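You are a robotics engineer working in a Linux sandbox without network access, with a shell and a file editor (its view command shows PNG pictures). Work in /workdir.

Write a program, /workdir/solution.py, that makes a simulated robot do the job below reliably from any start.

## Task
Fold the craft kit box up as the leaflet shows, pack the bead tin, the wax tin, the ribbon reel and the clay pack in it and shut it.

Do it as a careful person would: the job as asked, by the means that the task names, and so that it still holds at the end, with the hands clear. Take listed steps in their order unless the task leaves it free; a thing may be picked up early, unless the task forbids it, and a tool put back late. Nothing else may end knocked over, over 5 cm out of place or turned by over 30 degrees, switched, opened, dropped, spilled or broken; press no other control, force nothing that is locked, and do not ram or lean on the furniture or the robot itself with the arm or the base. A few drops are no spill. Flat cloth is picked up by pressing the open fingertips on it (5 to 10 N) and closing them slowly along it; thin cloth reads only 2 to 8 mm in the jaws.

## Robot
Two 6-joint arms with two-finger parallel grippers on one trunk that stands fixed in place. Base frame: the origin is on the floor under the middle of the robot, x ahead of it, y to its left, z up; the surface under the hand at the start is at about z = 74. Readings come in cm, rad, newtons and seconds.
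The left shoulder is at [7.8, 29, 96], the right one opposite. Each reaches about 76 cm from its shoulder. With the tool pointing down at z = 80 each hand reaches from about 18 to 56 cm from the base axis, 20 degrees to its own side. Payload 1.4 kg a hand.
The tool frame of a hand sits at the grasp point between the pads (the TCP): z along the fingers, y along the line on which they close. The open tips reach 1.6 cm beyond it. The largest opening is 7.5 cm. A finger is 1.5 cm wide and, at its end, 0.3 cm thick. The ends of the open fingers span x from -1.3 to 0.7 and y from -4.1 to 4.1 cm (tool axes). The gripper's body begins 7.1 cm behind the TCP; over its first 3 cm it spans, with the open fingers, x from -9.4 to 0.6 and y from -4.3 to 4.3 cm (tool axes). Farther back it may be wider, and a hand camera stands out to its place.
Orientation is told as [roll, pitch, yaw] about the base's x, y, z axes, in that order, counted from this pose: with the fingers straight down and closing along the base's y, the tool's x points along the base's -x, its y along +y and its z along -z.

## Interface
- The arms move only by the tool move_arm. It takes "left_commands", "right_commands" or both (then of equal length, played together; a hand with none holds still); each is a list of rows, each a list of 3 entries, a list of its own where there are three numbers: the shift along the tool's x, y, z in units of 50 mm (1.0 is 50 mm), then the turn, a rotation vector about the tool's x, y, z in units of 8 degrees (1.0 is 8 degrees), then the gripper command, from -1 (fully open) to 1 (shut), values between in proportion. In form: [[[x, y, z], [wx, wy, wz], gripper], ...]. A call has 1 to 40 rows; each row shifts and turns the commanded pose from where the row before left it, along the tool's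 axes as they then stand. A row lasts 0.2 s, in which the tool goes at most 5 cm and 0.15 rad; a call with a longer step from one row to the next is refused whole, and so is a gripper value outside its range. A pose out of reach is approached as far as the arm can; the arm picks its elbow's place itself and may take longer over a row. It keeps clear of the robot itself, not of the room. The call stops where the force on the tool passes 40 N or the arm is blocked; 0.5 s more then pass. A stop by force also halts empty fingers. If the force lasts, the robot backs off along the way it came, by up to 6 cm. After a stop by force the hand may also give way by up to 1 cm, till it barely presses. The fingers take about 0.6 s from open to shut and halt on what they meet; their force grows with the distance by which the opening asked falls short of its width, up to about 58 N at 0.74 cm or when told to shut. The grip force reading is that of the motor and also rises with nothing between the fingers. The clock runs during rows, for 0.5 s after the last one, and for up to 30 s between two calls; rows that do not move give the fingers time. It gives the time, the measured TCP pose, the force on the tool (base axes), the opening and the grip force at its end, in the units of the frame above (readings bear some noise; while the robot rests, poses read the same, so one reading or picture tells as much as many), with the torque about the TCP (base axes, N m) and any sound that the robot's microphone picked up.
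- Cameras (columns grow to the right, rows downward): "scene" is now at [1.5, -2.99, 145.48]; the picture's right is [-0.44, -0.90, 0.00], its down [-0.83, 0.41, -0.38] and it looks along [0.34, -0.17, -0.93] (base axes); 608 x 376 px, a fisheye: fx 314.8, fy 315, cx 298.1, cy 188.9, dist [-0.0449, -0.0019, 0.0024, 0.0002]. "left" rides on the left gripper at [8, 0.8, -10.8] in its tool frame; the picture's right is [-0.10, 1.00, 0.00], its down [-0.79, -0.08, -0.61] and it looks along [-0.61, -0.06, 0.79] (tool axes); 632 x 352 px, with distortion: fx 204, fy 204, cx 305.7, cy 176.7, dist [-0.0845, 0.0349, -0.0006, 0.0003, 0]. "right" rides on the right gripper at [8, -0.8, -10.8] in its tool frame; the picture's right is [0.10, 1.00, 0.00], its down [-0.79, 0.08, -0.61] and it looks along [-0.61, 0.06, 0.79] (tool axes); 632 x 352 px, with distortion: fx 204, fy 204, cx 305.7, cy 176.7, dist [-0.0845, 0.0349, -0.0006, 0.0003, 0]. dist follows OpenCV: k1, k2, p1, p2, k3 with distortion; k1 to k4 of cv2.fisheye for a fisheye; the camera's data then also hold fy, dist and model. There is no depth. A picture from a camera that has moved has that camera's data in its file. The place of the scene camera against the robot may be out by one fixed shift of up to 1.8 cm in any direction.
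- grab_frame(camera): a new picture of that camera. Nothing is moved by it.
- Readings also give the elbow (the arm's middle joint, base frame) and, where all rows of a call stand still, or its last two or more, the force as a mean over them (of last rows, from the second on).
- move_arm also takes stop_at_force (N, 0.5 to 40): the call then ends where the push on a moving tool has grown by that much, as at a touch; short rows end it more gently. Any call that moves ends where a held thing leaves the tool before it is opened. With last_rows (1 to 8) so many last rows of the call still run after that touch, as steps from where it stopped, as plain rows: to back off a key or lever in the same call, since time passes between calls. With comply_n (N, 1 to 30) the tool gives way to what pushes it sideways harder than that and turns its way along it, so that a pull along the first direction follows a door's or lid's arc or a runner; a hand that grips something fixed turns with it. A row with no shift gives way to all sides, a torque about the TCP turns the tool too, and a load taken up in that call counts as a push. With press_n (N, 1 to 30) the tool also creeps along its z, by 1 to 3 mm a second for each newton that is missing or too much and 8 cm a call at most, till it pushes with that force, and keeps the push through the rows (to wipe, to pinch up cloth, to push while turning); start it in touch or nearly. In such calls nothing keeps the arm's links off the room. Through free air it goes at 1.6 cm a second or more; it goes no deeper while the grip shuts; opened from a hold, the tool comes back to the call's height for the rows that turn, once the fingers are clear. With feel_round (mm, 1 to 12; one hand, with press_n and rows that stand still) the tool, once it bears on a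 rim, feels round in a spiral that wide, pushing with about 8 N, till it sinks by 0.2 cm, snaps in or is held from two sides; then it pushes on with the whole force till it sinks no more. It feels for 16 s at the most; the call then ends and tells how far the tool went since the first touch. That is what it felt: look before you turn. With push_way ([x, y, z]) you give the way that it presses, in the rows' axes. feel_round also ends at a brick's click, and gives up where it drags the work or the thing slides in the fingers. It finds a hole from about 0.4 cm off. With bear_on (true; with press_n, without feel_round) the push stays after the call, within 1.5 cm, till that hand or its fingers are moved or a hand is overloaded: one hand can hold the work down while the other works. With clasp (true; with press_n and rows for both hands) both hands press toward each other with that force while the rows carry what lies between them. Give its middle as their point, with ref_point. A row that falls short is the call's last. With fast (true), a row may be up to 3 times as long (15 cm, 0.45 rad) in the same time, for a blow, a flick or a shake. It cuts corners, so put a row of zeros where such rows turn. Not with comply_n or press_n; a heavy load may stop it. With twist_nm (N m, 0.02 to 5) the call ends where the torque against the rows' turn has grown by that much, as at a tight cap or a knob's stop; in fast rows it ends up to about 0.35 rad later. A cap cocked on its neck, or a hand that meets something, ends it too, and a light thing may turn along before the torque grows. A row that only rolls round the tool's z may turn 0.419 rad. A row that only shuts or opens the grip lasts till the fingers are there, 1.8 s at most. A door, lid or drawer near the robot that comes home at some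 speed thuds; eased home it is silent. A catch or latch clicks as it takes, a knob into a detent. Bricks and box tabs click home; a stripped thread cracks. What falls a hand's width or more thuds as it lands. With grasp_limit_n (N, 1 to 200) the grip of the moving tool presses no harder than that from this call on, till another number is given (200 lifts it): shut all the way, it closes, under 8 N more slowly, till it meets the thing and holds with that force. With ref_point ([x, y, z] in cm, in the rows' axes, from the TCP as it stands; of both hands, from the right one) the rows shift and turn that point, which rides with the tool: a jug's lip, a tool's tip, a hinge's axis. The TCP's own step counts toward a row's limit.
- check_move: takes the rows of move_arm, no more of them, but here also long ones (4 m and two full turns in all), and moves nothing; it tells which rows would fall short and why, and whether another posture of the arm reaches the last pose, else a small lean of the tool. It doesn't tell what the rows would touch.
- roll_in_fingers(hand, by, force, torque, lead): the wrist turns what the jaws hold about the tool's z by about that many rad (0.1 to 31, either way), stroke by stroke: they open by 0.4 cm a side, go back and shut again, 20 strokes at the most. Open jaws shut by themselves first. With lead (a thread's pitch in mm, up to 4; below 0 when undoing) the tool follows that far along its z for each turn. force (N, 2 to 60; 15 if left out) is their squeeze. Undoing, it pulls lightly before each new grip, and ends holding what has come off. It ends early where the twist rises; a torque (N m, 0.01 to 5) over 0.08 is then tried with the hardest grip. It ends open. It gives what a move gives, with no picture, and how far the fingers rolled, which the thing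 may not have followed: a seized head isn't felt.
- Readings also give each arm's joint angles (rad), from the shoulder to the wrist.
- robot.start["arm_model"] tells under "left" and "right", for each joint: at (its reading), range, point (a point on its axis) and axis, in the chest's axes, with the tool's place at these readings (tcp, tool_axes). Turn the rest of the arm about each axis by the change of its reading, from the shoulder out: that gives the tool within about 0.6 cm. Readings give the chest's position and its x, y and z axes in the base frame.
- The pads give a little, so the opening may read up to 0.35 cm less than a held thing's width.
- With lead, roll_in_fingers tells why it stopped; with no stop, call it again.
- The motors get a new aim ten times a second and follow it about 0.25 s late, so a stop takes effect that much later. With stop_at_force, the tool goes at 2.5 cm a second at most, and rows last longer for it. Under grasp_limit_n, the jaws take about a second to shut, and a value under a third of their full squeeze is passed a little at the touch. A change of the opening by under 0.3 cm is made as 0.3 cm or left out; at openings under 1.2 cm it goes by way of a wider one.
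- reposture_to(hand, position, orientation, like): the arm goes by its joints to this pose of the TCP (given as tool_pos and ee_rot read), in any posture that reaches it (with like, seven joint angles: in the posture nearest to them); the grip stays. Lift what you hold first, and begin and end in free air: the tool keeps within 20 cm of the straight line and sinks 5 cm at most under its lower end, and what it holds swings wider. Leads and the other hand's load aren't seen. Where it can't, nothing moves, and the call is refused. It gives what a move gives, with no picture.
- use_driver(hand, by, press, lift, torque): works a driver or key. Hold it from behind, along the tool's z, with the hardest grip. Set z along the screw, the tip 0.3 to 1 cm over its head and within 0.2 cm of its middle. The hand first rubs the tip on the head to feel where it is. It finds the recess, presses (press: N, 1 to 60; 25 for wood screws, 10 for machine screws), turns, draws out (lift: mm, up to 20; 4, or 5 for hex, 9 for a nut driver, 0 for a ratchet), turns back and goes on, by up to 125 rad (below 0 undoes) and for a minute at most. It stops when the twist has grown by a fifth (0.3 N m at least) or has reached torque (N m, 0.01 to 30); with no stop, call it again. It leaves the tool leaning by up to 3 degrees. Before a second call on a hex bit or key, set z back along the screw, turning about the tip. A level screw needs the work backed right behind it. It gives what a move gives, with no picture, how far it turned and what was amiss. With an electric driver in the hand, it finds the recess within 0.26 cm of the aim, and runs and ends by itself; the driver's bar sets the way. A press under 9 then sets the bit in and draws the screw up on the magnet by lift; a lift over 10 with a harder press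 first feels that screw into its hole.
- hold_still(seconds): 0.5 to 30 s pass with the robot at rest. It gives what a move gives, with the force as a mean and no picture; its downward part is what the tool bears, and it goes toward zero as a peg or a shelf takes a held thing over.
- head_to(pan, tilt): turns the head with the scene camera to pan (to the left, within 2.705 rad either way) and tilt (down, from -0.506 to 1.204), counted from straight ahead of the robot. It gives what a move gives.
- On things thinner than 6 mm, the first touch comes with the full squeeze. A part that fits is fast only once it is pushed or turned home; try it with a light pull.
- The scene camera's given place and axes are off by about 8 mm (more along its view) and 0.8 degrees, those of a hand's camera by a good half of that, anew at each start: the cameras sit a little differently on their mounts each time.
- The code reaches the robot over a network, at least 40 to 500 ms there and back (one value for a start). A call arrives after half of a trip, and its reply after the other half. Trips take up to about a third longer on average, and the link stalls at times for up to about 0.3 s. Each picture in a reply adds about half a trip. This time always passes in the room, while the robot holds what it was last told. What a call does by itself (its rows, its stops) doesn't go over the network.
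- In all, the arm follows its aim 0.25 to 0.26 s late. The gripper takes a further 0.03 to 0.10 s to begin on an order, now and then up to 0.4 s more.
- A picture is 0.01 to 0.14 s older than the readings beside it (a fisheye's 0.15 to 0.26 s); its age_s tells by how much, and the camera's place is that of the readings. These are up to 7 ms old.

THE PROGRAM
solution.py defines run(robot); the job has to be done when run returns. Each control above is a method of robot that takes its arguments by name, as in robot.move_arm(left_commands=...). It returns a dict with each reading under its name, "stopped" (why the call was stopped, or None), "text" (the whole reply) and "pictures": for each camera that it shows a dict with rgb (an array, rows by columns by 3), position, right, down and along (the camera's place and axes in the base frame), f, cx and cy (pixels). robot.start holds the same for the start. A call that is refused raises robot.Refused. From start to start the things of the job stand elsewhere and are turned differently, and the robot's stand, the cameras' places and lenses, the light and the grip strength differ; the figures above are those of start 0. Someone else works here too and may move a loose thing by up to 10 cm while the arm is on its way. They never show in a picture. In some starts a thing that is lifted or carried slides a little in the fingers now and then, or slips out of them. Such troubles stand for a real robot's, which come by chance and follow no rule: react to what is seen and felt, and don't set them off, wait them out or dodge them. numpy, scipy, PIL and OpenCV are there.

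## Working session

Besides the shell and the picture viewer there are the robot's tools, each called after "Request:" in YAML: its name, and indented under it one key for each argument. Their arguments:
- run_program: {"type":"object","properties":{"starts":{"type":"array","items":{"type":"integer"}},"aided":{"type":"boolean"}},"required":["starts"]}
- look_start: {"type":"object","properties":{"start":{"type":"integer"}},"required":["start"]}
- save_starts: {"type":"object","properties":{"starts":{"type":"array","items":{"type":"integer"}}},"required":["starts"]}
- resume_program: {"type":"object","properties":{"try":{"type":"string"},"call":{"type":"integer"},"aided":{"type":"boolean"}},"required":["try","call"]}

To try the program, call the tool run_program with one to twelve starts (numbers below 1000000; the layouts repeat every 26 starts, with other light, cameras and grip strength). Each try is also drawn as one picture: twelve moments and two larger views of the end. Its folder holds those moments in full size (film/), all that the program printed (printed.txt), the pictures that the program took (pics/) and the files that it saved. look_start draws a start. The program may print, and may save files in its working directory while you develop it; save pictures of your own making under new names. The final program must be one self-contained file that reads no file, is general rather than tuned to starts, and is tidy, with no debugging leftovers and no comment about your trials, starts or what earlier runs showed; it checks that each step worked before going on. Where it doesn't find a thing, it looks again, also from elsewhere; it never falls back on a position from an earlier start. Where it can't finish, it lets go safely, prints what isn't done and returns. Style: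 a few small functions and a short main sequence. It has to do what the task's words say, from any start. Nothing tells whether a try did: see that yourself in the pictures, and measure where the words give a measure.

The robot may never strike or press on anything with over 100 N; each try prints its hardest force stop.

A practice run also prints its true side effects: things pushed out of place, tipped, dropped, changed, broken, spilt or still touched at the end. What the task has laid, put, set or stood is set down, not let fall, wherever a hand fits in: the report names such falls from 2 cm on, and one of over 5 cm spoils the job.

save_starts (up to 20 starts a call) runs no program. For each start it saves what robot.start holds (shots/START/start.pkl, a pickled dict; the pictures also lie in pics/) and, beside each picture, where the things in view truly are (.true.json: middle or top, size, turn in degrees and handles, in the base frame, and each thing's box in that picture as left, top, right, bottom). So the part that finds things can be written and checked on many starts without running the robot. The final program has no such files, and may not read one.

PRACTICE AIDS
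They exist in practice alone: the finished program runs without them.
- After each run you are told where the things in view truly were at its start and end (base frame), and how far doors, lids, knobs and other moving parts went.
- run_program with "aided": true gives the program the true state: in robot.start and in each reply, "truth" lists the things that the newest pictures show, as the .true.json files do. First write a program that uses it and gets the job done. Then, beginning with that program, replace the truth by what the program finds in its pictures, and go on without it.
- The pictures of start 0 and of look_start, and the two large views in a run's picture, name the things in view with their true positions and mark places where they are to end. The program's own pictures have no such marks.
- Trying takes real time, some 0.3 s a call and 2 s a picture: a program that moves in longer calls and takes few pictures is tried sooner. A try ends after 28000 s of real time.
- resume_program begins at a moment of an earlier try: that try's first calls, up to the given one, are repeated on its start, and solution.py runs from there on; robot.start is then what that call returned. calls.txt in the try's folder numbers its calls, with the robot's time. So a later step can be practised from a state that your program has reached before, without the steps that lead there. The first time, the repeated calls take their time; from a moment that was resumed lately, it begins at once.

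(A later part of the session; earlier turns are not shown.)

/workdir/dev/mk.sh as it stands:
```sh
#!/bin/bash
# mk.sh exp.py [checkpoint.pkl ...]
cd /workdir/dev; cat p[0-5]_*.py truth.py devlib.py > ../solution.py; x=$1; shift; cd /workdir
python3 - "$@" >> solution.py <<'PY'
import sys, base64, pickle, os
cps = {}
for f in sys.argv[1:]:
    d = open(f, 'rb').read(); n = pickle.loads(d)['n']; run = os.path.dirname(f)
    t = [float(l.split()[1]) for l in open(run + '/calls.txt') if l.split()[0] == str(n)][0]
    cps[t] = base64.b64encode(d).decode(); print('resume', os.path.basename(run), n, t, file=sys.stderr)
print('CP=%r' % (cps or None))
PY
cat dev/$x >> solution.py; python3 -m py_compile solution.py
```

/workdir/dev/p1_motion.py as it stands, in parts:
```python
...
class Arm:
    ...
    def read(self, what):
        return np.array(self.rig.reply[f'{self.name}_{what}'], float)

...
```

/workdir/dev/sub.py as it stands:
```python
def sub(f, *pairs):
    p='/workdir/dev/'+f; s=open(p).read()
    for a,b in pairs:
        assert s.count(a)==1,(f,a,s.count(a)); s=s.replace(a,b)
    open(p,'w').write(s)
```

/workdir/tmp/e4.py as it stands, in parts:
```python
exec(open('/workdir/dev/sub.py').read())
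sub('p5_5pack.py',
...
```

```bash
cd /workdir && cat dev/p1_motion.py dev/p2_model.py
```

```text
"""Folds the craft kit box as its leaflet shows, packs the four supplies in it and shuts it."""
from collections import Counter, namedtuple
from contextlib import contextmanager, suppress
from functools import lru_cache
from itertools import permutations, product

import cv2
import numpy as np
from scipy.optimize import least_squares
from scipy.spatial import ConvexHull
from scipy.spatial.transform import Rotation

TABLE = 74.0
DOWN = np.diag([-1.0, 1.0, -1.0])
TIP = np.array([-0.3, 0.0, 1.6])
WRIST = np.array([-4.4, 0.0, -16.63])
UPPER, FORE, LINK, BEND = 26.4, 25.225, 7.4, 0.2402
LOW = np.array([-2.5, -1.5, 0.45, -1.53, 0.05, -2.05])
HIGH = np.array([2.5, 2.03, 3.0, 1.53, 3.09, 2.05])
STIFFNESS = np.array([80.0, 80, 80, 10, 10, 10])
PLAY = np.radians([0.25, 1.15, 0.95, 0.9, 0.6, 0.9])
LEAD = 11.5
MOUNT = 17.5, 88.0
OPEN = 7.5
Z = np.array([0.0, 0.0, 1.0])

# A point of the tool (off) is to be at a place (at), turned as R, with this opening, pushing with this force.
Way = namedtuple('Way', 'at R off width force')


class Failed(Exception):
    """A step could not be done."""


class Halted(Exception):
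    """A move was stopped, or a hand did not get to where it should."""


class Slipped(Halted):
    """A move was stopped because the jaws lost what they bore on."""


# ---------------------------------------------------------------- the arms

def vec(*a):
    return np.array(a, float)


def unit(v):
    return v / (np.linalg.norm(v, axis=-1, keepdims=True) + 1e-9)


def turn(axis, degrees):
    """Rotation matrices about x (0), y (1) or z (2)."""
    a = np.radians(degrees)
    i, j = (axis + 1) % 3, (axis + 2) % 3
    R = np.zeros(np.shape(a) + (3, 3))
    R[..., axis, axis] = 1
    R[..., i, i] = R[..., j, j] = np.cos(a)
    R[..., j, i], R[..., i, j] = np.sin(a), -np.sin(a)
    return R


def apply(R, v):
    return np.einsum('...ij,...j->...i', R, v)


def inverse(side, p, R):
    """Joint angles for TCP poses; side is 1 for the left arm and -1 for the right one."""
    w = p + apply(R, WRIST) - vec(6, 30 * side, 96)
    heading = np.arctan2(w[..., 1], w[..., 0])
    M = turn(2, -np.degrees(heading)) @ R @ DOWN
    pitch = np.arctan2(M[..., 0, 2], M[..., 2, 2])
    r = np.hypot(w[..., 0], w[..., 1]) - 2 + LINK * np.sin(pitch)
    z = w[..., 2] + LINK * np.cos(pitch)
    c = (r * r + z * z - UPPER ** 2 - FORE ** 2) / (2 * UPPER * FORE)
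    elbow = np.arccos(np.clip(c, -1, 1))
    q2 = np.arctan2(r, z) - np.arctan2(FORE * np.sin(elbow), UPPER + FORE * np.cos(elbow))
    q3 = elbow + BEND - np.maximum(c - 1, 0)
    return np.stack([-side * heading, q2, q3, np.pi + pitch - q2 - q3,
                     np.pi / 2 - side * np.arcsin(np.clip(M[..., 1, 2], -1, 1)),
                     side * np.arctan2(M[..., 1, 0], M[..., 1, 1])], -1)


def forward(side, q):
    """TCP place and axes, and a point and the axis of each joint."""
    d = np.degrees(q)
    H = turn(2, -side * d[..., 0])
    A = H @ turn(1, d[..., 1])
    B = A @ turn(1, d[..., 2] - np.degrees(BEND))
    C = H @ turn(1, d[..., 1:4].sum(-1) - 180)
    R = C @ turn(0, side * (d[..., 4] - 90)) @ turn(2, side * d[..., 5]) @ DOWN
    shoulder = vec(6, 30 * side, 96) + 2 * H[..., 0]
    elbow = shoulder + UPPER * A[..., 2]
    knuckle = elbow + FORE * B[..., 2]
    wrist = knuckle - LINK * C[..., 2]
    points = np.stack([shoulder - 2 * H[..., 0], shoulder, elbow, knuckle, wrist, wrist], -2)
    axes = np.stack([-side * H[..., 2], H[..., 1], H[..., 1], H[..., 1], side * C[..., 0], -side * R[..., 2]], -2)
    return wrist - apply(R, WRIST), R, points, axes


def loaded(side, at, R, off, force):
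    """Joint angles of a pose, and the angles to aim at so that the soft arm pushes with a force there."""
    q = inverse(side, at - apply(R, off), R)
    _, _, points, axes = forward(side, q)
    torque = np.einsum('...ij,...j->...i', np.cross(axes, (at[..., None, :] - points) / 100), force)
    return q, q + torque / STIFFNESS


def slack(q):
    """How far the joints are from their ends, in rad."""
    return np.minimum(q - LOW, HIGH - q).min(-1)


def between(a, b, step, n=1):
    """Ways from a to b, a row apart."""
    spin = Rotation.from_matrix(a.R.T @ b.R).as_rotvec()
    span = max(np.linalg.norm(b.at - a.at), np.linalg.norm(spin) * 14, np.linalg.norm(b.force - a.force) / 4)
    n = max(n, int(np.ceil(span / step)))
    mix = lambda x, y, t: x + (y - x) * t
    return [Way(mix(a.at, b.at, t), a.R @ Rotation.from_rotvec(spin * t).as_matrix(), mix(a.off, b.off, t),
                a.width if b.width is None else mix(a.width, b.width, t), mix(a.force, b.force, t)) for t in np.arange(1, n + 1) / n]


class Arm:
    """Turns wanted poses into rows, making up for the softness, the friction and the errors of the joints."""

    def __init__(self, rig, name):
        self.rig, self.name, self.side = rig, name, 1 if name == 'left' else -1
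        self.offsets, self.shift, self.failures = np.zeros(6), np.zeros(3), []
        self.home = Way(vec(29, 28 * self.side, TABLE + 24), DOWN, TIP, OPEN, np.zeros(3))
        self.adopt(self.width())

    def read(self, what):
        return np.array(self.rig.reply[f'{self.name}_{what}'], float)

    def width(self):
        return float(self.read('gripper_width'))

    def reading(self):
        return self.read('tool_pos'), Rotation.from_euler('xyz', self.read('ee_rot')).as_matrix() @ DOWN

    def joints(self):
        return inverse(self.side, *self.reading()) + self.offsets

    def pose(self):
        p, R = forward(self.side, self.joints())[:2]
        return p + self.shift, R

    def point(self, off=TIP):
        p, R = self.pose()
        return p + R @ off

    def miss(self):
        return self.way.at - self.point(self.way.off)

    def balls(self):
        """The arm's balls where it is and where it is aimed."""
        return arm_balls(self.side, np.array([self.joints(), inverse(self.side, *self.aim) + self.offsets]), self.width()) + self.shift

    def solve(self, way):
        return inverse(self.side, way.at - self.shift - way.R @ way.off, way.R)

    def path(self, ways, step=0.1):
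        """Joint angles that lead from the first of these ways through the others."""
        q = np.clip([self.solve(way) for way in ways], LOW + 0.02, HIGH - 0.02)
        return np.vstack([np.linspace(a, b, int(np.abs(b - a).max() / step) + 2)[1:] for a, b in zip(q, q[1:])])

    def ways(self, q, like):
        return [like._replace(at=p + self.shift + R @ like.off, R=R) for p, R in zip(*forward(self.side, q)[:2])]

    def distrust(self, q):
        """The cost of runs of joint angles that come near to postures in which work has failed."""
        return sum(10 * np.exp(-np.sum((q - failure)[..., 1:] ** 2, -1) / 0.06).max(-1) for failure in self.failures)

    def adopt(self, width):
        """Takes the pose that the arm has for the one that is wanted."""
        self.aim, self.q, self.play = self.reading(), self.joints(), np.zeros(6)
        self.way = Way(self.point(), self.pose()[1], TIP, width, np.zeros(3))

    def anchor(self):
        """Makes the commanded pose a known one again."""
        before = self.aim, self.q, self.play, self.way
        self.adopt(self.way.width)
        try:
            self.rig.call('reposture_to', hand=self.name, position=self.read('tool_pos').tolist(), orientation=self.read('ee_rot').tolist())
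        except self.rig.robot.Refused:
            self.aim, self.q, self.play, self.way = before

    def here(self, goal):
        """The present way, told for the same point of the tool as the goal."""
        return self.way._replace(at=self.way.at + self.way.R @ (goal.off - self.way.off), off=goal.off)

    def rows(self, goal, step, n=1):
        rows = []
        for way in between(self.here(goal), goal, step, n):
            q, aim = loaded(self.side, way.at - self.shift, way.R, way.off, way.force)
            aim = q + (aim - q) * LEAD / max(LEAD, np.linalg.norm(np.diff(forward(self.side, np.array([q, aim]))[0], axis=0)))
            self.play = np.clip(self.play + (q - self.q) / 0.008, -1, 1)
            self.q, self.way = q, way
            rows += self.reach(*forward(self.side, np.clip(aim + PLAY * self.play - self.offsets, LOW, HIGH))[:2], way.width)
        return rows

    def reach(self, p, R, width):
        p0, R0 = self.aim
        spin = Rotation.from_matrix(R0.T @ R).as_rotvec()
        n = int(max(np.linalg.norm(p - p0) / 4.9, np.linalg.norm(spin) / 0.147)) + 1
        self.aim = p, R
        return [[((R0 @ Rotation.from_rotvec(spin * i / n).as_matrix()).T @ (p - p0) / n / 5).tolist(),
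                 (spin / n / np.radians(8)).tolist(), float(np.clip(1 - 2 * width / OPEN, -1, 1))] for i in range(n)]

    def go(self, *ways, **options):
        self.rig.play({self: ways}, **options)

    def insist(self, most=12):
        """Pushes harder till the tool is at its place."""
        _, _, points, axes = forward(self.side, self.q)
        J = np.cross(axes, (self.way.at - points) / 100)
        for _ in range(3):
            if np.linalg.norm(self.miss()) > 0.5:
                force = self.way.force + np.linalg.solve(100 * J.T @ (J / STIFFNESS[:, None]) + 0.1 * np.eye(3), self.miss())
                self.go(self.way._replace(force=force * min(1, most / np.linalg.norm(force))))

    def descend(self, goal):
        """Goes down to a way, making up for what the hand is off a little above it; tells how far over the way it has stopped."""
        slope = self.here(goal).at - goal.at
        above = lambda height, miss: goal._replace(at=goal.at + slope * height / slope[2] + miss, force=np.zeros(3))
        self.go(above(2.6, 0), step=1.3)
        miss = self.miss()
        self.go(above(1.9, miss), above(1, miss), goal._replace(at=goal.at + miss), step=0.6)
        return (self.point(goal.off) - goal.at)[2]

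    def grip(self, width, limit=200, still=1):
        self.go(self.way._replace(width=width), step=9, still=still, grasp_limit_n=limit)


class Rig:
    def __init__(self, robot):
        self.robot, self.reply, self.clicks = robot, robot.start, 0
        self.arms = self.left, self.right = Arm(self, 'left'), Arm(self, 'right')

    def call(self, control, **arguments):
        """A stop takes the aims of both arms back to where they are."""
        self.reply = getattr(self.robot, control)(**arguments)
        for arm in self.arms * bool(self.reply['stopped']):
            arm.aim = arm.reading()
        self.clicks += self.reply['text'].lower().count('click')
        return self.reply

    def other(self, arm):
        return self.right if arm is self.left else self.left

    def play(self, moves, step=1.0, still=0, **options):
        """Plays the arms' lists of ways side by side, way for way."""
        rows = {arm: [] for arm in moves}
        rest = lambda part, n: [[[0, 0, 0], [0, 0, 0], part[-1][2]]] * n
        for ways in zip(*moves.values()):
            n = max(len(between(arm.here(way), way, step)) for arm, way in zip(moves, ways))
            for arm, way in zip(moves, ways):
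                rows[arm] += arm.rows(way, step, n)
            length = max(map(len, rows.values()))
            for part in rows.values():
                part += rest(part, length - len(part))
        for i in range(0, length + still, 40):
            commands = {arm.name + '_commands': (part + rest(part, still))[i:i + 40] for arm, part in rows.items()}
            reply = self.call('move_arm', **commands, **options)
            if reply['stopped'] or 'out of reach' in reply['text']:
                for arm in moves:
                    arm.adopt(arm.way.width)
                why = reply['stopped'] or 'a pose is out of reach'
                raise Slipped(why) if 'left the tool' in why else Halted(why)
        if any(np.linalg.norm(arm.miss()) > 4.2 for arm in moves):
            raise Halted('a hand has strayed')

    def picture(self, camera):
        return self.robot.grab_frame(camera=camera)['pictures'][camera]


# ---------------------------------------------------------------- the box

CARD = 0.3


def across(points):
    """A panel that is the same on both sides of the blank's middle line."""
    return points + [(u, -v) for u, v in reversed(points)]


# The flat blank: u runs from the front to the lid, v to the left. Each panel: parent, point and axis of its crease, outline.
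PANELS = {
    'base': (None, None, None, across([(-7.65, 8.65), (7.65, 8.65)])),
    'front': ('base', (-7.65, 0), (0, 1), across([(-12.45, 8.75), (-7.65, 8.75)])),
    'top': ('front', (-12.45, 0), (0, 1), across([(-13.14, 8.4), (-12.45, 8.4)])),
    'inner': ('top', (-13.14, 0), (0, 1), across([(-17.7, 8.35), (-13.14, 8.35)])),
    'back': ('base', (7.65, 0), (0, -1), across([(7.65, 8.6), (12.45, 8.6)])),
    'lid': ('back', (12.45, 0), (0, -1), across([(12.45, 8.2), (26.75, 8.2)])),
    'tuck': ('lid', (26.75, 0), (0, -1), across([(26.75, 7.5), (30.8, 6.5)])),
}
for s, name in ((1, 'left'), (-1, 'right')):
    for part, parent, point, axis, outline in (
            ('side', 'base', (0, 8.65), (s, 0), [(-7.32, 8.65), (7.32, 8.65), (7.32, 13.45), (-7.32, 13.45)]),
            ('front ear', name + ' side', (-7.32, 0), (0, 1), [(-7.32, 8.9), (-7.32, 13.35), (-12.2, 13.35), (-13.15, 12.4), (-13.15, 8.9)]),
            ('back ear', name + ' side', (7.32, 0), (0, -1), [(7.32, 8.9), (7.32, 13.35), (11.8, 13.35), (12.7, 12.4), (12.7, 8.9)]),
            ('wing', 'lid', (0, 8.2), (s, 0), [(12.8, 8.2), (14.5, 10.3), (16, 11.5), (17.8, 12.1), (25.1, 12.1), (26.2, 8.2)])):
        PANELS[f'{name} {part}'] = (parent, (point[0], s * point[1]), axis, [(u, s * v) for u, v in outline])


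def edge_points():
    """Points along the edges of the flat panels, with the edge's direction and the panel's number."""
    rows = []
    for n, (_, _, _, outline) in enumerate(PANELS.values()):
        corners = np.pad(outline, ((0, 0), (0, 1)))
        for a, b in zip(corners, np.roll(corners, -1, 0)):
            count = max(int(np.linalg.norm(b - a) / 0.55), 1)
            rows += [(*(a + (b - a) * (i + 0.5) / count), *unit(b - a), n) for i in range(count)]
    rows = np.array(rows)
    return rows[:, :3], rows[:, 3:6], rows[:, 6].astype(int)


def lineage(panel):
    return [panel] + lineage(PANELS[panel][0]) if panel else []


SIDES = {1: 'left side', -1: 'right side'}
WALLS = [panel for panel in PANELS if panel != 'base']
EDGES, SPARSE = edge_points(), 7
MIDDLES = np.array([[*np.mean(outline, 0), 0] for _, _, _, outline in PANELS.values()])
HINGES = np.array([[(*(point or (0, 0)), 0), (*(axis or (0, 0)), 0)] for _, point, axis, _ in PANELS.values()])
MOVED_BY = np.array([[hinge in lineage(panel) for hinge in PANELS] for panel in PANELS])


class Box:
    """Where the box is, how far each crease is folded, and how far its front is tipped up while the lid stays put; in degrees."""

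    def __init__(self, x, y, yaw, angles=(), tilt=0.0):
        self.x, self.y, self.yaw, self.tilt = x, y, yaw, tilt
        self.R = turn(2, yaw) @ turn(1, tilt)
        self.origin = vec(x, y, TABLE) + (turn(2, yaw) - self.R) @ vec(7.65, 0, 0)
        self.angles = {**dict.fromkeys(PANELS, 0.0), **dict(angles)}

    def folded(self, tilt=None, **angles):
        return Box(self.x, self.y, self.yaw, {**self.angles, **angles}, self.tilt if tilt is None else tilt)

    def moved(self, x=0.0, y=0.0, yaw=0.0):
        return Box(x, y, yaw, self.angles, self.tilt)

    def changed(self, by):
        return Box(*(getattr(self, k) + by.get(k, 0) for k in ('x', 'y', 'yaw')),
                   {k: a + by.get(k, 0) for k, a in self.angles.items()}, self.tilt + by.get('tilt', 0))

    def rests(self):
        """Once its back is creased, the box rests either on its base or on its lid."""
        slope = self.tilt + self.angles['back']
        return [dict(tilt=0, back=slope), dict(tilt=slope, back=0)] if 15 < slope < 45 else [{}]

    def frame(self, panel):
        """Turn and shift that take a panel from the flat blank to its place, in the box's axes."""
        parent, point, axis, _ = PANELS[panel]
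        if parent is None:
            return np.eye(3), vec(0, 0, CARD / 2)
        R, t = self.frame(parent)
        fold, point = turn(int(axis[0] == 0), sum(axis) * (self.angles[panel] + self.tilt * (panel == 'back'))), vec(*point, 0)
        return R @ fold, t + R @ (point - fold @ point)

    def on(self, panel, u, v, w=0.0):
        R, t = self.frame(panel)
        return R @ vec(u, v, w) + t

    def world(self, p):
        return self.origin + np.asarray(p) @ self.R.T

    def local(self, p):
        return (p - self.origin) @ self.R

    def frames(self):
        """The turns and shifts of all panels in the base frame."""
        R, t = zip(*map(self.frame, PANELS))
        return self.R @ np.array(R), self.world(t)

    def rim(self):
        """Points along the edges of all panels, in the base frame."""
        R, t = self.frames()
        points, _, panel = (part[::SPARSE] for part in EDGES)
        return apply(R[panel], points) + t[panel]

    def distance(self, points, panels=PANELS):
        """How far points are from the nearest of these panels."""
        points, least = self.local(points), np.inf
        for panel in panels:
            R, t = self.frame(panel)
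            outline = np.pad(PANELS[panel][3], ((0, 0), (0, 1)))
            p = (points - t) @ R
            least = np.minimum(least, np.linalg.norm(p - np.clip(p, outline.min(0), outline.max(0)), axis=-1))
        return least - CARD / 2

    def way(self, at, R, width=None, force=(0, 0, 0), off=TIP):
        """A way given in the box's axes."""
        return Way(self.world(at), self.R @ R @ DOWN, off, width, self.R @ vec(*force))


def finger(width, side):
    """The end of one finger in the tool's frame."""
    return TIP + vec(0, side * width / 2, 0)


# Balls that fill the hand, in the tool's frame: x, y, z, radius, and the way that the ball goes as the jaws open.
HAND = np.array([(x, y, -7, 1.9, 0) for x in (-7.5, -4.4, -1.3) for y in (-2.5, 0, 2.5)]
                + [(-4.4, 0, z, 3.2, 0) for z in (-11, -14, -17)] + [(x, 0, -12, r, 0) for x, r in ((1, 1.6), (4, 1.8), (8.7, 2.9))]
                + [(x, s * r, z, r, s) for s in (-1, 1) for x, z, r in (
                    (-0.2, 0.9, 0.4), (-0.2, -1, 0.55), (-1.9, -1, 0.55), (-0.5, -3.3, 1), (-3.4, -3.3, 1), (-1, -5, 1.4), (-5.5, -5, 1.4))])
FINGER_BALL = 15
RADII = np.concatenate([HAND[:, 3], (3.7, 4.5, 4.7, 3.7, 3.5, 3.3, 5, 6.3, 5.8, 4.5)])


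def hand_balls(p, R, width):
    local = HAND[:, :3] + np.multiply.outer(width, HAND[:, 4:] * (0, 0.5, 0))
    return p[..., None, :] + local @ np.swapaxes(R, -1, -2)


def arm_balls(side, q, width):
    """The middles of the balls that fill the hand and the arm at these joint angles."""
    p, R, joints, axes = forward(side, q)
    shoulder, elbow, knuckle, wrist = (joints[..., i:i + 1, :] for i in (1, 2, 3, 4))
    return np.concatenate([hand_balls(p, R, width), wrist + 6.6 * side * axes[..., 4:5, :], (wrist + knuckle) / 2]
                          + [knuckle + (elbow - knuckle) * t for t in (0, 0.2, 0.4, 0.6, 0.8, 1)]
                          + [elbow + (shoulder - elbow) * t for t in (0.25, 0.5)], -2)


def apart(a, b):
    """The least distance between the balls of two arms."""
    return (np.linalg.norm(a[..., :, None, :] - b[..., None, :, :], axis=-1) - RADII[:, None] - RADII).min()
```

```bash
cd /workdir && cat dev/p5_1flaps.py dev/p5_2ears.py dev/p5_4back.py
```

```text
# ---------------------------------------------------------------- flaps: the sides, the lid's wings and its tuck

# The middle of each flap's crease, the heading from there to its free edge, and its length.
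FLAPS = {'left side': ((0, 8.65), 90, 4.8), 'right side': ((0, -8.65), -90, 4.8),
         'left wing': ((21.3, 8.2), 90, 3.9), 'right wing': ((21.3, -8.2), -90, 3.9), 'tuck': ((26.75, 0), 0, 4.05)}
WINGS, PRESS = ('left wing', 'right wing'), 24


class Pincer:
    """Open jaws across a crease: the inner finger pins the card, the outer one works the flap."""

    def __init__(self, box, flap, shift, flip, slant):
        (u, v), heading, self.length = FLAPS[flap]
        self.box, self.flap, self.flip, self.slant, self.axes = box.folded(tilt=0), flap, flip, slant, turn(2, heading)
        self.crease = vec(u, v, 0) + shift * self.axes[:, 1]

    def way(self, behind, z, tilt, width, press=0.0, pull=0.0):
        """The inner finger is so far behind the crease, and the hand is tilted so that the outer finger rises.

        A slanted hand is skewed, so that the finger meets the card's edge with its low corner."""
        R = self.axes @ turn(1, -tilt) @ turn(2, (90 - 6 * np.sign(self.slant)) * self.flip) @ turn(1, -self.slant)
        return self.box.way(self.crease + self.axes @ vec(-behind, 0, z), R, width, self.axes @ vec(-pull, 0, -press), finger(width, self.flip))

    def descent(self, behind, tilt, slope=None):
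        """Ways down onto the card; a lid that stands up at this slope is taken down round its crease."""
        slope = 0 if 'side' in self.flap else self.box.angles['back'] if slope is None else slope
        ways = [(self.way(behind, z, tilt, OPEN), share * slope) for z, share in ((7 - slope / 12, 1), (1.3, 1), (1.3, 0.5), (1.3, 0))]
        return [way._replace(at=self.box.folded(tilt=-angle).world(self.box.local(way.at))) for way, angle in ways]

    def behind(self, arm):
        return (self.crease - self.box.local(arm.point(finger(arm.width(), self.flip)))) @ self.axes[:, 0]

    def narrowest(self, behind, tilt):
        """The tuck holds the lid shut by its spring, so it must not be folded much beyond a right angle."""
        return (self.flap == 'tuck') * ((behind - 0.7) * np.cos(np.radians(tilt)) + 4 * np.sin(np.radians(tilt)))


def pincers(box, flap):
    options = []
    for notes in product((0, -2, 2, -4, 4)[:3 if 'wing' in flap else 5], (1, -1), range(-20, 41, 10)):
        pincer, near = Pincer(box, flap, *notes), 6.5 - FLAPS[flap][2]
        ways = [pincer.descent(near, -2)[0], pincer.way(near, 0.3, -2, OPEN, PRESS), pincer.way(near, 0.3, 40, 6, PRESS, 3),
                pincer.way(4.8, 0.3, 38, 2, PRESS)]
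        options.append((abs(notes[0]) + abs(notes[2]) * 0.35, ways, notes))
    standing = [panel for panel in WALLS if 'side' not in flap and panel not in (flap, 'lid', 'back') and box.angles[panel] > 30]
    lid_down = box.folded(back=0, tilt=max(box.tilt, box.angles['back']))
    return Moves(options, standing and (lambda balls: lid_down.distance(balls[:, 1:], standing) - 0.8 * (flap == 'tuck')))


def catch(arm, pincer, angle, squeeze=16, top=40, gap=1.0, pull=4):
    """Squeezes the edge of a low flap towards its crease and tilts the hand, so that the flap comes up with it."""
    way, length, a = pincer.way, pincer.length, np.radians(angle)
    behind = min(OPEN - gap - length * np.cos(a), length + 0.3)
    arm.go(*pincer.descent(behind, -2.3), way(behind, 0.3, -2.3, OPEN, PRESS), step=1.3, grasp_limit_n=200)
    arm.go(arm.way._replace(width=OPEN - gap - 1.6), step=9, still=3, grasp_limit_n=squeeze)
    behind, reach, ways = pincer.behind(arm), np.clip(arm.width() - length * np.cos(a), 0.5, 5), []
    for tilt in np.linspace(0, top, 5)[1:]:
        t, least = np.radians(tilt), pincer.narrowest(behind, tilt)
        width = max(reach * np.cos(t) + np.sqrt(max(length ** 2 - (length * np.sin(a) + reach * np.sin(t)) ** 2, 0)), least)
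        ways.append(way(behind, 0.3, tilt, width, PRESS, pull)._replace(width=max(width - 1.2, least)))
    arm.go(*ways, step=0.5)
    least = pincer.narrowest(behind, 35)
    arm.go(way(behind, 0.3, 35, max(least, 1.8), PRESS, pull)._replace(width=least), step=0.6, still=3)
    release(arm, pincer, behind, PRESS / 2)


def overfold(arm, pincer):
    """Folds a standing flap far over, since it springs back by two fifths; a wing is laid right down."""
    way, behind, flat = pincer.way, 4.9, 'wing' in pincer.flap
    press = 20 if flat else PRESS
    arm.go(*pincer.descent(behind, 15), way(behind, 0.3, 16, OPEN, press), step=1.3, grasp_limit_n=200 if flat else 18)
    if flat:
        level = way(behind, 0.3, 0, 2.5, press)
        arm.go(way(behind, 0.3, 28, 5.5, press), way(behind, 0.3, 28, 3.6, press), way(behind, 0.3, 20, 2.6, press),
               level._replace(at=level.at + level.R @ (TIP - level.off), off=TIP), way(behind, 0.3, 25, 2.6, 0.7 * press), step=0.5)
    else:
        arm.go(way(behind, 0.3, 35, 5, press), way(behind, 0.3, 35, 2.5, press)._replace(width=0), step=0.6, still=3)
    release(arm, pincer, behind, 0.7 * press)


def release(arm, pincer, behind, press):
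    """Lets a flap spring back slowly; let go at once, it would swing past its rest."""
    way, width = pincer.way, max(arm.width(), 2.6)
    arm.go(way(behind, 0.3, 28, width, press), step=1.5, grasp_limit_n=200)
    arm.go(*(way(behind, 0.3, tilt, max(wider, width), press) for tilt, wider in ((28, 4.6), (22, 6), (20, OPEN))), step=0.3)
    arm.go(way(behind, 1, 20, OPEN), *pincer.descent(behind, 10, 30)[2::-1], step=2)


def raise_flap(job, flap, least):
    """Folds a flap up till it stays at this angle."""
    def work():
        plan, = job.arrange(pincers(job.box.moved(), flap), shapes=[job.box.folded(0, back=0)] * ('side' not in flap))
        job.approach(plan)
        pincer, angle = Pincer(job.box, flap, *plan.notes), job.box.angles[flap]
        guesses = [{**rest, flap: a} for rest in job.box.rests() for a in range(0, 100, 15)]
        job.sight.expect(guesses=guesses, place=0.5, tilt=3 * ('side' not in flap), back=3 * ('side' not in flap), **{flap: 9})
        if angle < 50:
            catch(plan.arm, pincer, max(angle, 0))
        else:
            overfold(plan.arm, pincer)
            job.overfolds[flap] += 1

    job.complete(f'the {flap} is not up', lambda: job.box.angles[flap] >= least - 4 * job.overfolds[flap], work, 14)


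def raise_flaps(job, flaps, least):
    for flap in sorted(flaps, key=lambda flap: share_out(job.rig, job.room, job.box, [pincers(job.box.moved(), flap)])[0]):
        raise_flap(job, flap, least)


def fold_lid_flaps(job):
    """The wings are checked again after the tuck, since the hand works close by them."""
    raise_flaps(job, WINGS, 90)
    raise_flap(job, 'tuck', 38)
    for wing in WINGS:
        job.park(*job.rig.arms)
        job.sight.expect(guesses=[{}, {wing: 45}, {wing: 70}], **{wing: 6})
        raise_flap(job, wing, 88)


# ---------------------------------------------------------------- the ears

# Each ear with its side (1 left) and its end of the box (1 back).
EARS = {'left front ear': (1, -1), 'left back ear': (1, 1), 'right back ear': (-1, 1), 'right front ear': (-1, -1)}


def leant(towards, degrees):
    return Rotation.from_rotvec(np.cross(Z, towards) * np.radians(degrees)).as_matrix()


@lru_cache
def ear_sweeps(s, e):
    """The shut fingers push an ear round by its foot; pushed higher up, it would tip its wall in and jam."""
    angles = np.radians([0, 25, 50, 75, 100, 125])
    outward = np.array([(e * np.sin(a), s * np.cos(a), 0) for a in angles])
    path = [vec(e * (7.32 + 4 * np.cos(a)), s * (8.9 - 3.2 * np.sin(a)), 1.5 + 0.4 * np.sin(min(a, 1.57))) for a in angles] + 0.6 * outward
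    start, blade = path[0] + 2.8 * outward[0], np.array(list(product((-0.8, 3.6), (-1.25, 1.25), [3.6])))
    spots = [(start + 6 * Z, 0, 0), (start, 0, 0), *zip(path, range(6), (0, 3, 4, 4, 4, 3)), (path[3], 3, 0), (path[2], 2, 0), (path[2] + 6 * Z, 2, 0)]
    options = []
    for leans in ((0, 0), (15, 0), (30, 0), (15, 15), (30, 15), (30, 30)):
        leaning = np.array([leant(n, lean) for n, lean in zip(outward, np.interp(angles, (0.9, 1.8), leans))])
        for spin, (pitch, heading) in product(range(0, 360, 30), [(0, 0), *product((15, 30), range(0, 360, 60))]):
            R = leaning @ pose(pitch, yaw=spin - heading, heading=heading)
            ahead = np.maximum(-np.einsum('aij,bj,ai->ab', R, blade, outward).min(1), 0)
            if (cost := ahead @ (18, 18, 12, 3, 1, 8) + 0.1 * (sum(leans) + pitch)) < 30:
                options.append((cost, [Box(0, 0, 0).way(at, R[i], 0, -push * outward[i]) for at, i, push in spots], (spin, pitch, heading, leans)))
    return Moves(options)


@lru_cache
def ear_presses(s, e):
    """The open jaws slide along the side wall and shut the ear against it, so that it springs back to a right angle."""
    outline = np.array([(x, 0, h) for h in np.arange(0, 5, 0.25) for x in (-1, 1 + h)])
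    steps = [(-4, 3.6, 6.4, 8), (-4, 3.6, 6.4, 1.7), (0, 3.6, 6.4, 1.6), (2.4, 3.3, 5.6, 1.5), (3.6, 2.4, 3.4, 1.5), (4.5, 1.5, 1.9, 1.5),
             (5, 1.35, 1.5, 1.5), (3, 3, 4.6, 1.5), (-1, 3.6, 6, 1.5), (-2, 3.6, 6, 8)]
    options = []
    for flip, pitch in product((0, 180), range(-40, 41, 10)):
        edge = outline @ pose(pitch, yaw=flip).T
        lead = (-e * edge[edge[:, 2] < 3.1, 0]).max()
        options.append((4 * lead, [Box(0, 0, 0).way(vec(e * (7.32 - along + lead), s * (8.8 - inside + width / 2), z), pose(pitch, yaw=flip), width)
                                   for along, inside, width, z in steps], (flip, pitch)))
    return Moves(options)


def push_ear(job, ear, plan, guesses):
    ways = job.approach(plan, alone=False)
    job.sight.expect(guesses=[{ear: a} for a in guesses], place=0.4, **{ear: 9, SIDES[EARS[ear][0]]: 3})
    plan.arm.go(*ways[:7], still=2 * (ways[0].width > 0), grasp_limit_n=200)
    plan.arm.go(*ways[7:])
    job.look(plan.arm)


def ear_parts(box, ear):
    s, e = EARS[ear]
    return [ear_sweeps(s, e)] * bool(box.angles[ear] <= 45) + [ear_presses(s, e)], wall_grips(box.moved(), [-s], (-3, 0, 3), (5, 20), push=12)


def fold_ear(job, ear):
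    def work():
        parts, grips = ear_parts(job.box, ear)
        hold, *plans = job.arrange(*parts, helper=grips)
        job.take(hold)
        if job.box.angles[ear] <= 45:
            push_ear(job, ear, plans[0], range(-10, 90, 15))
        if job.box.angles[ear] > 45:
            push_ear(job, ear, plans[-1], range(40, 110, 15))
            job.overfolds[ear] += 1
        else:
            job.blame()
        job.let_go(hold.arm)
        job.sight.expect(place=0.4, **{SIDES[hold.notes[0]]: 3})

    job.complete(f'the {ear} is not folded in', lambda: job.box.angles[ear] >= 84 - 4 * job.overfolds[ear], work, 9)


def fold_ears(job):
    ears = [ear for ear in EARS if job.box.angles[ear] < 84 - 4 * job.overfolds[ear] or not job.overfolds[ear]]
    while ears:
        ears.sort(key=lambda ear: -share_out(job.rig, job.room, job.box, *ear_parts(job.box, ear))[0])
        fold_ear(job, ears.pop())


# ---------------------------------------------------------------- the back

def tip(job, courses, outcomes):
    """Pinches a side and tips the box about the crease of its back wall, while the lid stays on the table."""
    grips = wall_grips(job.box.moved(), SIDES, (-3, 0, 3), (0,), courses=courses, pitches=np.arange(-45, 61, 7.5))
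    plan, = job.arrange(grips, shapes=[job.box.folded(0)])
    job.take(plan)
    box, grip = job.box, plan.arm.way
    job.sight.expect(guesses=outcomes, place=1.2, tilt=6, back=6)
    plan.arm.go(*(carried(grip, box, box.folded(tilt))._replace(force=-3 * Z) for tilt in plan.notes[2]))
    job.let_go(plan.arm)


def crease_back(job):
    """The back is folded to a right angle, or nearly so where the hand has no room for that."""
    courses = [(2 * (88 - top), (10, 20, 30, 45, 60, top - 8, top, 60, top - 48)) for top in (88, 80, 72)]
    outcomes = [dict(tilt=0, back=0), dict(tilt=0, back=28), dict(tilt=32, back=0)]
    job.complete('the back wall is not creased', lambda: job.box.tilt + job.box.angles['back'] > 15, lambda: tip(job, courses, outcomes), 4)


def set_down(job):
    job.complete('the box is not on its base', lambda: job.box.tilt < 8, lambda: tip(job, [(0, (20, 10, 0))], job.box.rests()[::-1]), 4)
```

```bash
cd /workdir && cat dev/p5_3front.py dev/p5_6shut.py
```

```text
# ---------------------------------------------------------------- the front: wall, top and inner wall

TILT = 18
CHAIN = 'front', 'top', 'inner'
# The box's tilt, the three creases, where the finger bears on the inner wall, the share of the hand's lean, its opening, its push and lift.
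RAISE = [(18, -3, 5, 4, 17.7, 1, 0, 1.5, 1), (18, 12, 5, 4, 17.7, 1, 0, 1.5, 1.2), (18, 28, 5, 4, 17.7, 1, 0, 1.5, 1),
         (14, 44, 5, 4, 17.7, 1, 0, 1.5, 0.5), (9, 58, 5, 4, 17.7, 1, 0, 1.5, 0), (0, 75, 8, 5, 16.2, 1, 0, 2, 0)]
ROLL = [(0, 91, 10, 8, 16.4, 1, 0, 3, 0), (0, 91, 30, 8, 16.4, 1, 3, 4, 0), (0, 91, 50, 8, 16.4, 1, 6, 4, 0), (0, 91, 70, 8, 16.4, 1, 6.5, 4, 0),
        (0, 91, 88, 8, 16.4, 0.8, 6, 4, 0), (0, 91, 92, 28, 16.4, 0.5, 4.4, 5, 0), (0, 91, 92, 50, 16.3, 0.3, 3.4, 5, 0)]
# The creases as they may come to rest.
SPRUNG = [dict(zip(CHAIN, angles)) for angles in ((0, 0, 0), (25, 5, 5), (50, 10, 3), (52, 45, 2), (18, 50, 30), (52, 57, 36), (90, 80, 100))]


class Roller:
    """Jaws across the front: one finger lifts the three panels by their edge and rolls them over the ears.

    If they are curled from an earlier try, the other finger lifts the front wall."""

    def __init__(self, box, flip, v, slant, lean):
        self.box, self.flip, self.v, self.slant, self.lean = box, flip, v, slant, lean
        self.now = np.array([box.angles[panel] for panel in CHAIN])
        self.curled = self.now[1:].sum() > 68

    def hand(self, lean):
        return turn(1, -lean) @ turn(0, self.slant) @ turn(2, 90 * self.flip)

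    def bearing(self, tilt, front, top, inner, r, share, width, push, lift):
        angles = np.maximum((front, top, inner), self.now - 4)
        shape = self.box.folded(tilt, **dict(zip(CHAIN, angles)))
        off = vec(-0.6, -0.8 * self.flip, -0.5) if r > 17 else finger(width, -self.flip)
        return shape.way(shape.on('inner', -r, self.v, -CARD / 2), self.hand(share * self.lean + tilt), width,
                         shape.frame('inner')[0] @ vec(lift, 0, push), off)

    def propping(self, front, r, lean, width, push):
        shape = self.box.folded(front=front)
        return shape.way(shape.on('front', -r, self.v, -CARD / 2), self.hand(lean), width, (push, 0, 0), finger(width, self.flip))

    def raising(self):
        """The box's tilts and the hand's ways while the front comes up."""
        front = self.now[0]
        if self.curled:
            steps = (-0.3, 0), (0.3, 2), (0.7, 3), (1, 4)
            tilts, ways = [0] * 4, [self.propping(max(front + (91 - front) * t, 10), 11.3, 48, OPEN, push) for t, push in steps]
        else:
            rows = RAISE if front < 25 else [(0, a, 0, 0, *RAISE[4][4:]) for a in np.linspace(front, max(front, 62), 3)] + RAISE[5:]
            tilts, ways = [row[0] for row in rows], [self.bearing(*row) for row in rows]
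        back, under = (2.5, 0) if self.curled else (4.2, 2)
        lead = [ways[0]._replace(at=ways[0].at + self.box.R @ vec(-u, 0, z), force=np.zeros(3)) for u, z in ((back, 6), (back, -under), (0.5, -under))]
        return tilts, lead + ways

    def rolling(self):
        ways = [self.bearing(*row) for row in ROLL]
        return [self.propping(91, 11.3, 45, 5.2, 4), self.propping(91, 10.2, 26, 4.7, 4)] + ways[-2:] if self.curled else ways

    def astride(self, lean, width, z=1.8, push=0):
        return self.box.way(vec(-7.8 + width / 2, self.v, z), self.hand(lean), width, (0, 0, -push))


def rollers(box):
    options = []
    for flip, v, slant, lean in product((1, -1), (0, -3, 3), range(-30, 41, 10), (30, 20)):
        roller = Roller(box, flip, v, slant, lean)
        ways = roller.raising()[1] + roller.rolling() + [roller.astride(-4, 1)]
        options.append((abs(v) + (30 - lean) / 2 + abs(slant - 15 * flip) / 5, ways, (flip, v, slant, lean)))
    return Moves(options)


def raise_front(job, holder, worker, roller):
    """One hand tips the box's front up, so that the other gets under the edge, and then holds the box down."""
    grip, (tilts, ways) = holder.way._replace(force=np.zeros(3)), roller.raising()
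    held = [carried(grip, roller.box, roller.box.folded(tilt)) for tilt in tilts]
    holder.go(grip, held[0])
    worker.go(*ways[:3])
    job.rig.play({holder: held, worker: ways[3:]}, step=0.7)
    holder.go(grip._replace(force=-18 * Z))
    job.sight.expect(guesses=[dict(front=88 if roller.curled else 70, top=roller.now[1] + 6), {}], place=0.7, front=8, top=5, inner=5)
    job.look(worker, holder)
    if job.box.angles['front'] < 40:
        raise Halted('the front has not come up')
    roller.box = roller.box.moved(job.box.x, job.box.y, job.box.yaw)


@contextmanager
def held_by(holder):
    """A panel that springs out of the jaws stops both hands; the holder then presses down again, and the work goes on."""
    try:
        yield
    except Slipped:
        holder.go(holder.way)


def roll_over(holder, arm, roller):
    extra = np.zeros(3)
    for way in roller.rolling():
        with held_by(holder):
            arm.go(way._replace(force=way.force + 0.7 * extra), grasp_limit_n=20)
            arm.insist()
            extra = arm.way.force - way.force


def lock(holder, arm, roller):
    """Squeezes the double wall and rocks it, till the tabs ride over the floor into their slots."""
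    for _ in range(3):
        with held_by(holder):
            arm.go(roller.astride(6, min(arm.way.width, 3.4), 1.2), roller.astride(6, 2.2, 1.2), still=2, grasp_limit_n=200)
            break
    if arm.width() > 3:
        raise Halted('the inner wall has not come down')
    for lean in (12, 15, 18):
        arm.go(roller.astride(6, 1.8)._replace(width=0), still=2, grasp_limit_n=200)
        arm.go(roller.astride(lean, 1.5)._replace(width=0), step=0.5)
        arm.go(roller.astride(-4, 1.1, push=4)._replace(width=0), step=0.5)
        if arm.width() < 1.05:
            break


def right_side_wall(job, s, arm):
    """Pinches a side upright, where the crease's friction then keeps it, so that its ears stand level."""
    plan = wall_grips(job.box.moved(), [s], (-3, 0, 3), (-4,)).best([arm], [job.box], job.room)
    if plan.cost < 100:
        job.take(plan)
        job.let_go(arm)


def roll_front(job):
    if job.box.angles['front'] < 25:
        fold_ears(job)
    shape = job.box.moved()
    passed = [shape.folded(front=91, top=top, inner=8) for top in (10, 30, 50, 70)]
    hold, roll = job.arrange(rollers(shape), helper=wall_grips(shape, SIDES, (2, 3.5, 5), (0,), 18, [(0, [TILT])], passed))
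    right_side_wall(job, -hold.notes[0], roll.arm)
    job.take(hold)
    job.approach(roll, alone=False)
    roller, job.overfolds['top'] = Roller(job.box, *roll.notes), 0
    try:
        raise_front(job, hold.arm, roll.arm, roller)
        roll_over(hold.arm, roll.arm, roller)
        lock(hold.arm, roll.arm, roller)
    finally:
        job.sight.expect(guesses=SPRUNG, place=1, front=8, top=10, inner=10)
    job.let_go(roll.arm)
    job.let_go(hold.arm)


def presses(u):
    """Shut fingers press down at the height of the walls."""
    return Moves([(abs(v) / 2 + abs(pitch) / 4 + abs(askew) / 8,
                   [Box(0, 0, 0).way(vec(u, v, z), pose(pitch, yaw=flip, heading=askew), 0, (0, 0, -push))
                    for z, push in ((10, 0), (6.5, 0), (5.1, 18), (6, 0), (10, 0))], None)
                  for v, pitch, flip, askew in product((0, -4, 4), (-15, 0, 15), (0, 180), range(-45, 46, 15))])


def press(job, plan, **expected):
    ways = job.approach(plan)
    job.sight.expect(place=0.4, **expected)
    plan.arm.go(*ways[:3], still=3)
    plan.arm.go(*ways[3:], step=2)


def seat_tabs(job):
    """Presses on the top of the double wall, so that the tabs click home."""
    job.overfolds['top'] += 1
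    press(job, *job.arrange(presses(-7.1)), guesses=SPRUNG[-2:], front=3, top=5, inner=5)


def fold_front(job):
    """If the press brings no clicks, the tabs stand beside their slots, and the inner wall is rolled again."""
    up = lambda: job.box.angles['front'] > 80
    job.complete('the front wall is not locked', lambda: up() and job.rig.clicks > 1,
                 lambda: seat_tabs(job) if up() and not job.overfolds['top'] else roll_front(job), 10)


# ---------------------------------------------------------------- shutting the lid

# The creases of the back and of the lid, how far from its crease the lid is pushed (beyond 14: by its edge), and how hard.
SWING = [(45, 0, 15, 0.3), (60, 1, 15, 0.5), (75, 3, 15, 0.8), (88, 6, 15, 1), (90, 18, 11.5, 1.5), (90, 32, 9, 2), (90, 45, 7, 2.5), (90, 58, 7, 3)]
HOME = [(90, 81, 11, 0), (90, 90, 11, 14)]
# The creases of the lid and of the tuck, and the pushes on them: the tuck is bent, and then goes down behind the front wall.
TUCK_IN = [(58, 42, 3, 0), (58, 52, 3, 1.5), (58, 68, 3, 3), (59, 85, 3.5, 4.5), (61, 106, 4, 5),
           (66, 108, 4, 5), (72, 108, 5, 5), (77, 106, 12, 5), (83, 106, 16, 4)]
BENDING, LOWERING = slice(-11, -6), slice(-7, -2)
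# The corners of the shut fingers at their end and a little behind it.
END, FLANK = (np.array(list(product((x, 0.7), (-y, y), [z]))) for x, y, z in ((-1.3, 0.3, 1.6), (-3.7, 0.85, -0.8)))


def swing(box):
    """The rows of SWING from where the lid stands."""
    back, lid = box.angles['back'], box.angles['lid']
    rows = [(max(row[0], back), max(row[1], min(lid, 58)), *row[2:]) for row in SWING if sum(row[:2]) > min(back + lid + 5, 140)]
    return [(back, lid, rows[0][2], 0)] + rows


def lid_push(R, shape, r, push, drag=0):
    """The flank of the shut fingers pushes the lid by its edge or its tuck, or their end pushes its face and drags it forward."""
    at, axes = shape.on('lid', 12.45 + min(r, 14.3), 0, -CARD / 2), shape.frame('lid')[0]
    corners, towards = (FLANK, vec(-1, 0, 0)) if r > 14 else (END, axes[:, 2])
    if r > 14:
        u, _, z = shape.on('tuck', 30.8, 0) - at
        at[0] += max(u + z * overhang(R), 0)
    return Box(0, 0, 0).way(at, R, 0, axes @ (drag, 0, push), corners[np.argmax(corners @ (R @ DOWN).T @ towards)])


def overhang(R):
    return 0.23 * abs(R[0, 1]) - R[0, 2] / R[2, 2]


def lid_pushes(box):
    """The drag on the lid keeps the box from sliding off under the push on the tuck."""
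    rows = swing(box) + [(90, lid, 7, push, against / 2) for lid, _, push, against in TUCK_IN[:1] * 2 + TUCK_IN] + HOME
    shapes, options = [(box.folded(back=back, lid=lid), *rest) for back, lid, *rest in rows], []
    for heading, pitch, first, last in product(range(-90, 91, 30), (-12, 0, 12, 24), (-15, 0, 15), (0, 12, 24)):
        turns = turn(1, np.interp([sum(row[:2]) for row in rows], (45, 130), (first, last))) @ pose(pitch, heading=heading)
        ways = [lid_push(R, *shape) for shape, R in zip(shapes, turns)]
        start = ways[0]._replace(at=ways[0].at + vec(2.5, 0, 0))
        cost = 60 * max(overhang(turns[0]) - 0.25, 0) + 0.15 * (abs(pitch) + abs(last - 12))
        options.append((cost, [start._replace(at=start.at + 8 * Z), start] + ways, (heading, pitch, first, last)))
    return Moves(options)


def tuck_guides(box):
    """Shut fingers keep the box from sliding while the lid swings up, and then steer the tuck in behind the front wall."""
    edges = [(box.folded(back=90, lid=lid, tuck=tuck).on('tuck', 30.8, 0, -CARD / 2), push) for lid, tuck, _, push in TUCK_IN]
    aside = (-12, edges[0][0][2] - 3, 22, 0)
    steps = [(-11, 11, 22, 0), (-10, 3.6, 35, 0)] + [(-8.2, 3.6, 35, 0)] * len(swing(box)) + [(-12, 4, 35, 0), aside]
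    steps += [(min(u - 0.3, -5.7), max(z - 3, 5.2 if u > -6.3 else 6.5), 22, push) for (u, _, z), push in edges] + [aside] * len(HOME)
    return Moves([(abs(slant) / 5, [box.way(vec(u, 0, z), turn(1, -lean) @ turn(0, slant) @ turn(2, 90 * flip), 0, (push, 0, 0))
                                    for u, z, lean, push in steps], (flip, slant)) for flip, slant in product((1, -1), range(-30, 31, 10))], abreast=True)


def swing_up(job, guide, push):
    """Swings the lid up till it is seen to stand as it should; gives how much higher than planned that takes the hand."""
    guide.arm.go(*job.approach(guide)[1:3], grasp_limit_n=200)
    *ways, last = job.approach(push, alone=False)[1:BENDING.start]
    push.arm.go(*ways)
    rise = sag = 0
    for _ in range(4):
        rise += 0.18 * np.clip(sag, -6, 6)
        push.arm.go(raised(last, rise))
        job.sight.expect(job.box.folded(back=90, lid=58), place=0.6, back=3, lid=4, tuck=8)
        job.look(guide.arm, push.arm)
        if abs(sag := job.box.angles['back'] + job.box.angles['lid'] - 146) < 3.5:
            break
    return rise


def tuck_in(job, guide, push, rise):
    """The tuck is in when the lid goes down; if it stays high, the tuck stands on the wall and is bent again."""
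    guiding, pushing, part, start = guide.at(job.box), push.at(job.box), BENDING, job.box
    pushing[:LOWERING.start + 2] = [raised(way, rise) for way in pushing[:LOWERING.start + 2]]
    guide.arm.go(*guiding[part.start - 2:part.start])
    for _ in range(3):
        job.rig.play({guide.arm: guiding[part], push.arm: pushing[part]}, step=0.7)
        job.sight.expect(job.box.folded(back=90, lid=61, tuck=102), place=0.7, lid=4, tuck=8)
        job.look(guide.arm, push.arm)
        if np.linalg.norm(job.box.origin - start.origin) > 2.5:
            break
        guiding, part = guide.at(job.box), slice(LOWERING.start, LOWERING.start + 1)
        more = 1.5 * np.clip((guiding[part][0].at - guide.arm.point()) @ job.box.R[:, 0], 0, 1.5) * job.box.R[:, 0]
        job.rig.play({guide.arm: [way._replace(force=way.force + more) for way in guiding[LOWERING]], push.arm: pushing[LOWERING]}, step=0.7)
        if push.arm.miss()[2] > 1.8:
            raise Halted('the hand has slid off the lid')
        if push.arm.miss()[2] > -0.6:
            return
    job.rig.play({guide.arm: [guiding[BENDING.start - 1]], push.arm: [raised(pushing[BENDING.start], 1.5)]})
    raise Halted('the tuck does not go in')


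def press_home(job, guide, push):
    """The lid is let go between two presses, in case the tuck has caught on a supply."""
    free = guide.arm.way._replace(force=np.zeros(3))
    job.rig.play({guide.arm: [free], push.arm: [push.arm.way._replace(force=-16 * Z)]})
    guide.arm.go(guide.at(job.box)[-1])
    push.arm.go(lifted(push.arm.way, 0), lifted(push.arm.way, 6.8))
    job.sight.expect(job.box.folded(back=88, lid=86, tuck=90), place=1, back=2, lid=4, tuck=4)
    job.look(guide.arm, push.arm)
    push.arm.go(*push.at(job.box)[-len(HOME):], still=3)
    push.arm.go(lifted(push.arm.way, 0), lifted(push.arm.way, 14))


def close_lid(job):
    """The box is given room behind it, since it slides that way under the push on the tuck."""
    shape = job.box.moved()
    plans = job.arrange(lid_pushes(shape), helper=tuck_guides(shape), shapes=[shape.folded(back=0, lid=90, tuck=0)])
    try:
        tuck_in(job, *plans, swing_up(job, *plans))
        press_home(job, *plans)
    finally:
        job.sight.expect(guesses=[dict(back=55, lid=50, tuck=60), dict(back=90, lid=75, tuck=100), dict(back=87, lid=91, tuck=88)],
                         place=0.8, back=3, lid=6, tuck=6)


def shut_lid(job):
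    def press_lid():
        job.overfolds['lid'] += 1
        press(job, presses(-4.5).best(job.rig.arms, [job.box], job.room), lid=4, tuck=4)

    angle = lambda: job.box.angles['back'] + job.box.angles['lid']
    job.complete('the lid is not shut', lambda: angle() > (176.5 if job.overfolds['lid'] else 178),
                 lambda: press_lid() if angle() > 167 else close_lid(job), 7)
    job.park(*job.rig.arms)
```

```bash
cd /workdir && python3 - <<'E'
exec(open('/workdir/dev/sub.py').read())
sub('p5_1flaps.py', ("job.overfolds[flap], work, 14)", "job.overfolds[flap], work, 20)"))
E
SEED=1 python3 dev/mock.py "job.sight.box=job.box.folded(**OPENBOX); pack_supplies(job)" 9 21 | cut -c1-300; mkdir -p dev/bak067 && cp dev/p*.py dev/x3.py dev/bak067/ && bash dev/mk.sh x3.py && echo built
```

```text
9 (35,16,2) r4 c:r2/20 hi9/34^9 l0 b:l1/10 hi7/29^8 l0 w:l0/10 hi7/29^8 l2 r:l5/30 hi18/33^12 | c54 t121 p4 cpu7/0
21 (42,20,38) r15 c:r7/38 hi7/26^9 l0 w:l5/30 hi13/27^11 NUDGE w:l0/10 l0 b:l5/30 hi8/32^9 >l0(34,12,68) r0 r:r9/38 hi13/29^9 | c69 t158 p7 cpu7/0
built
```

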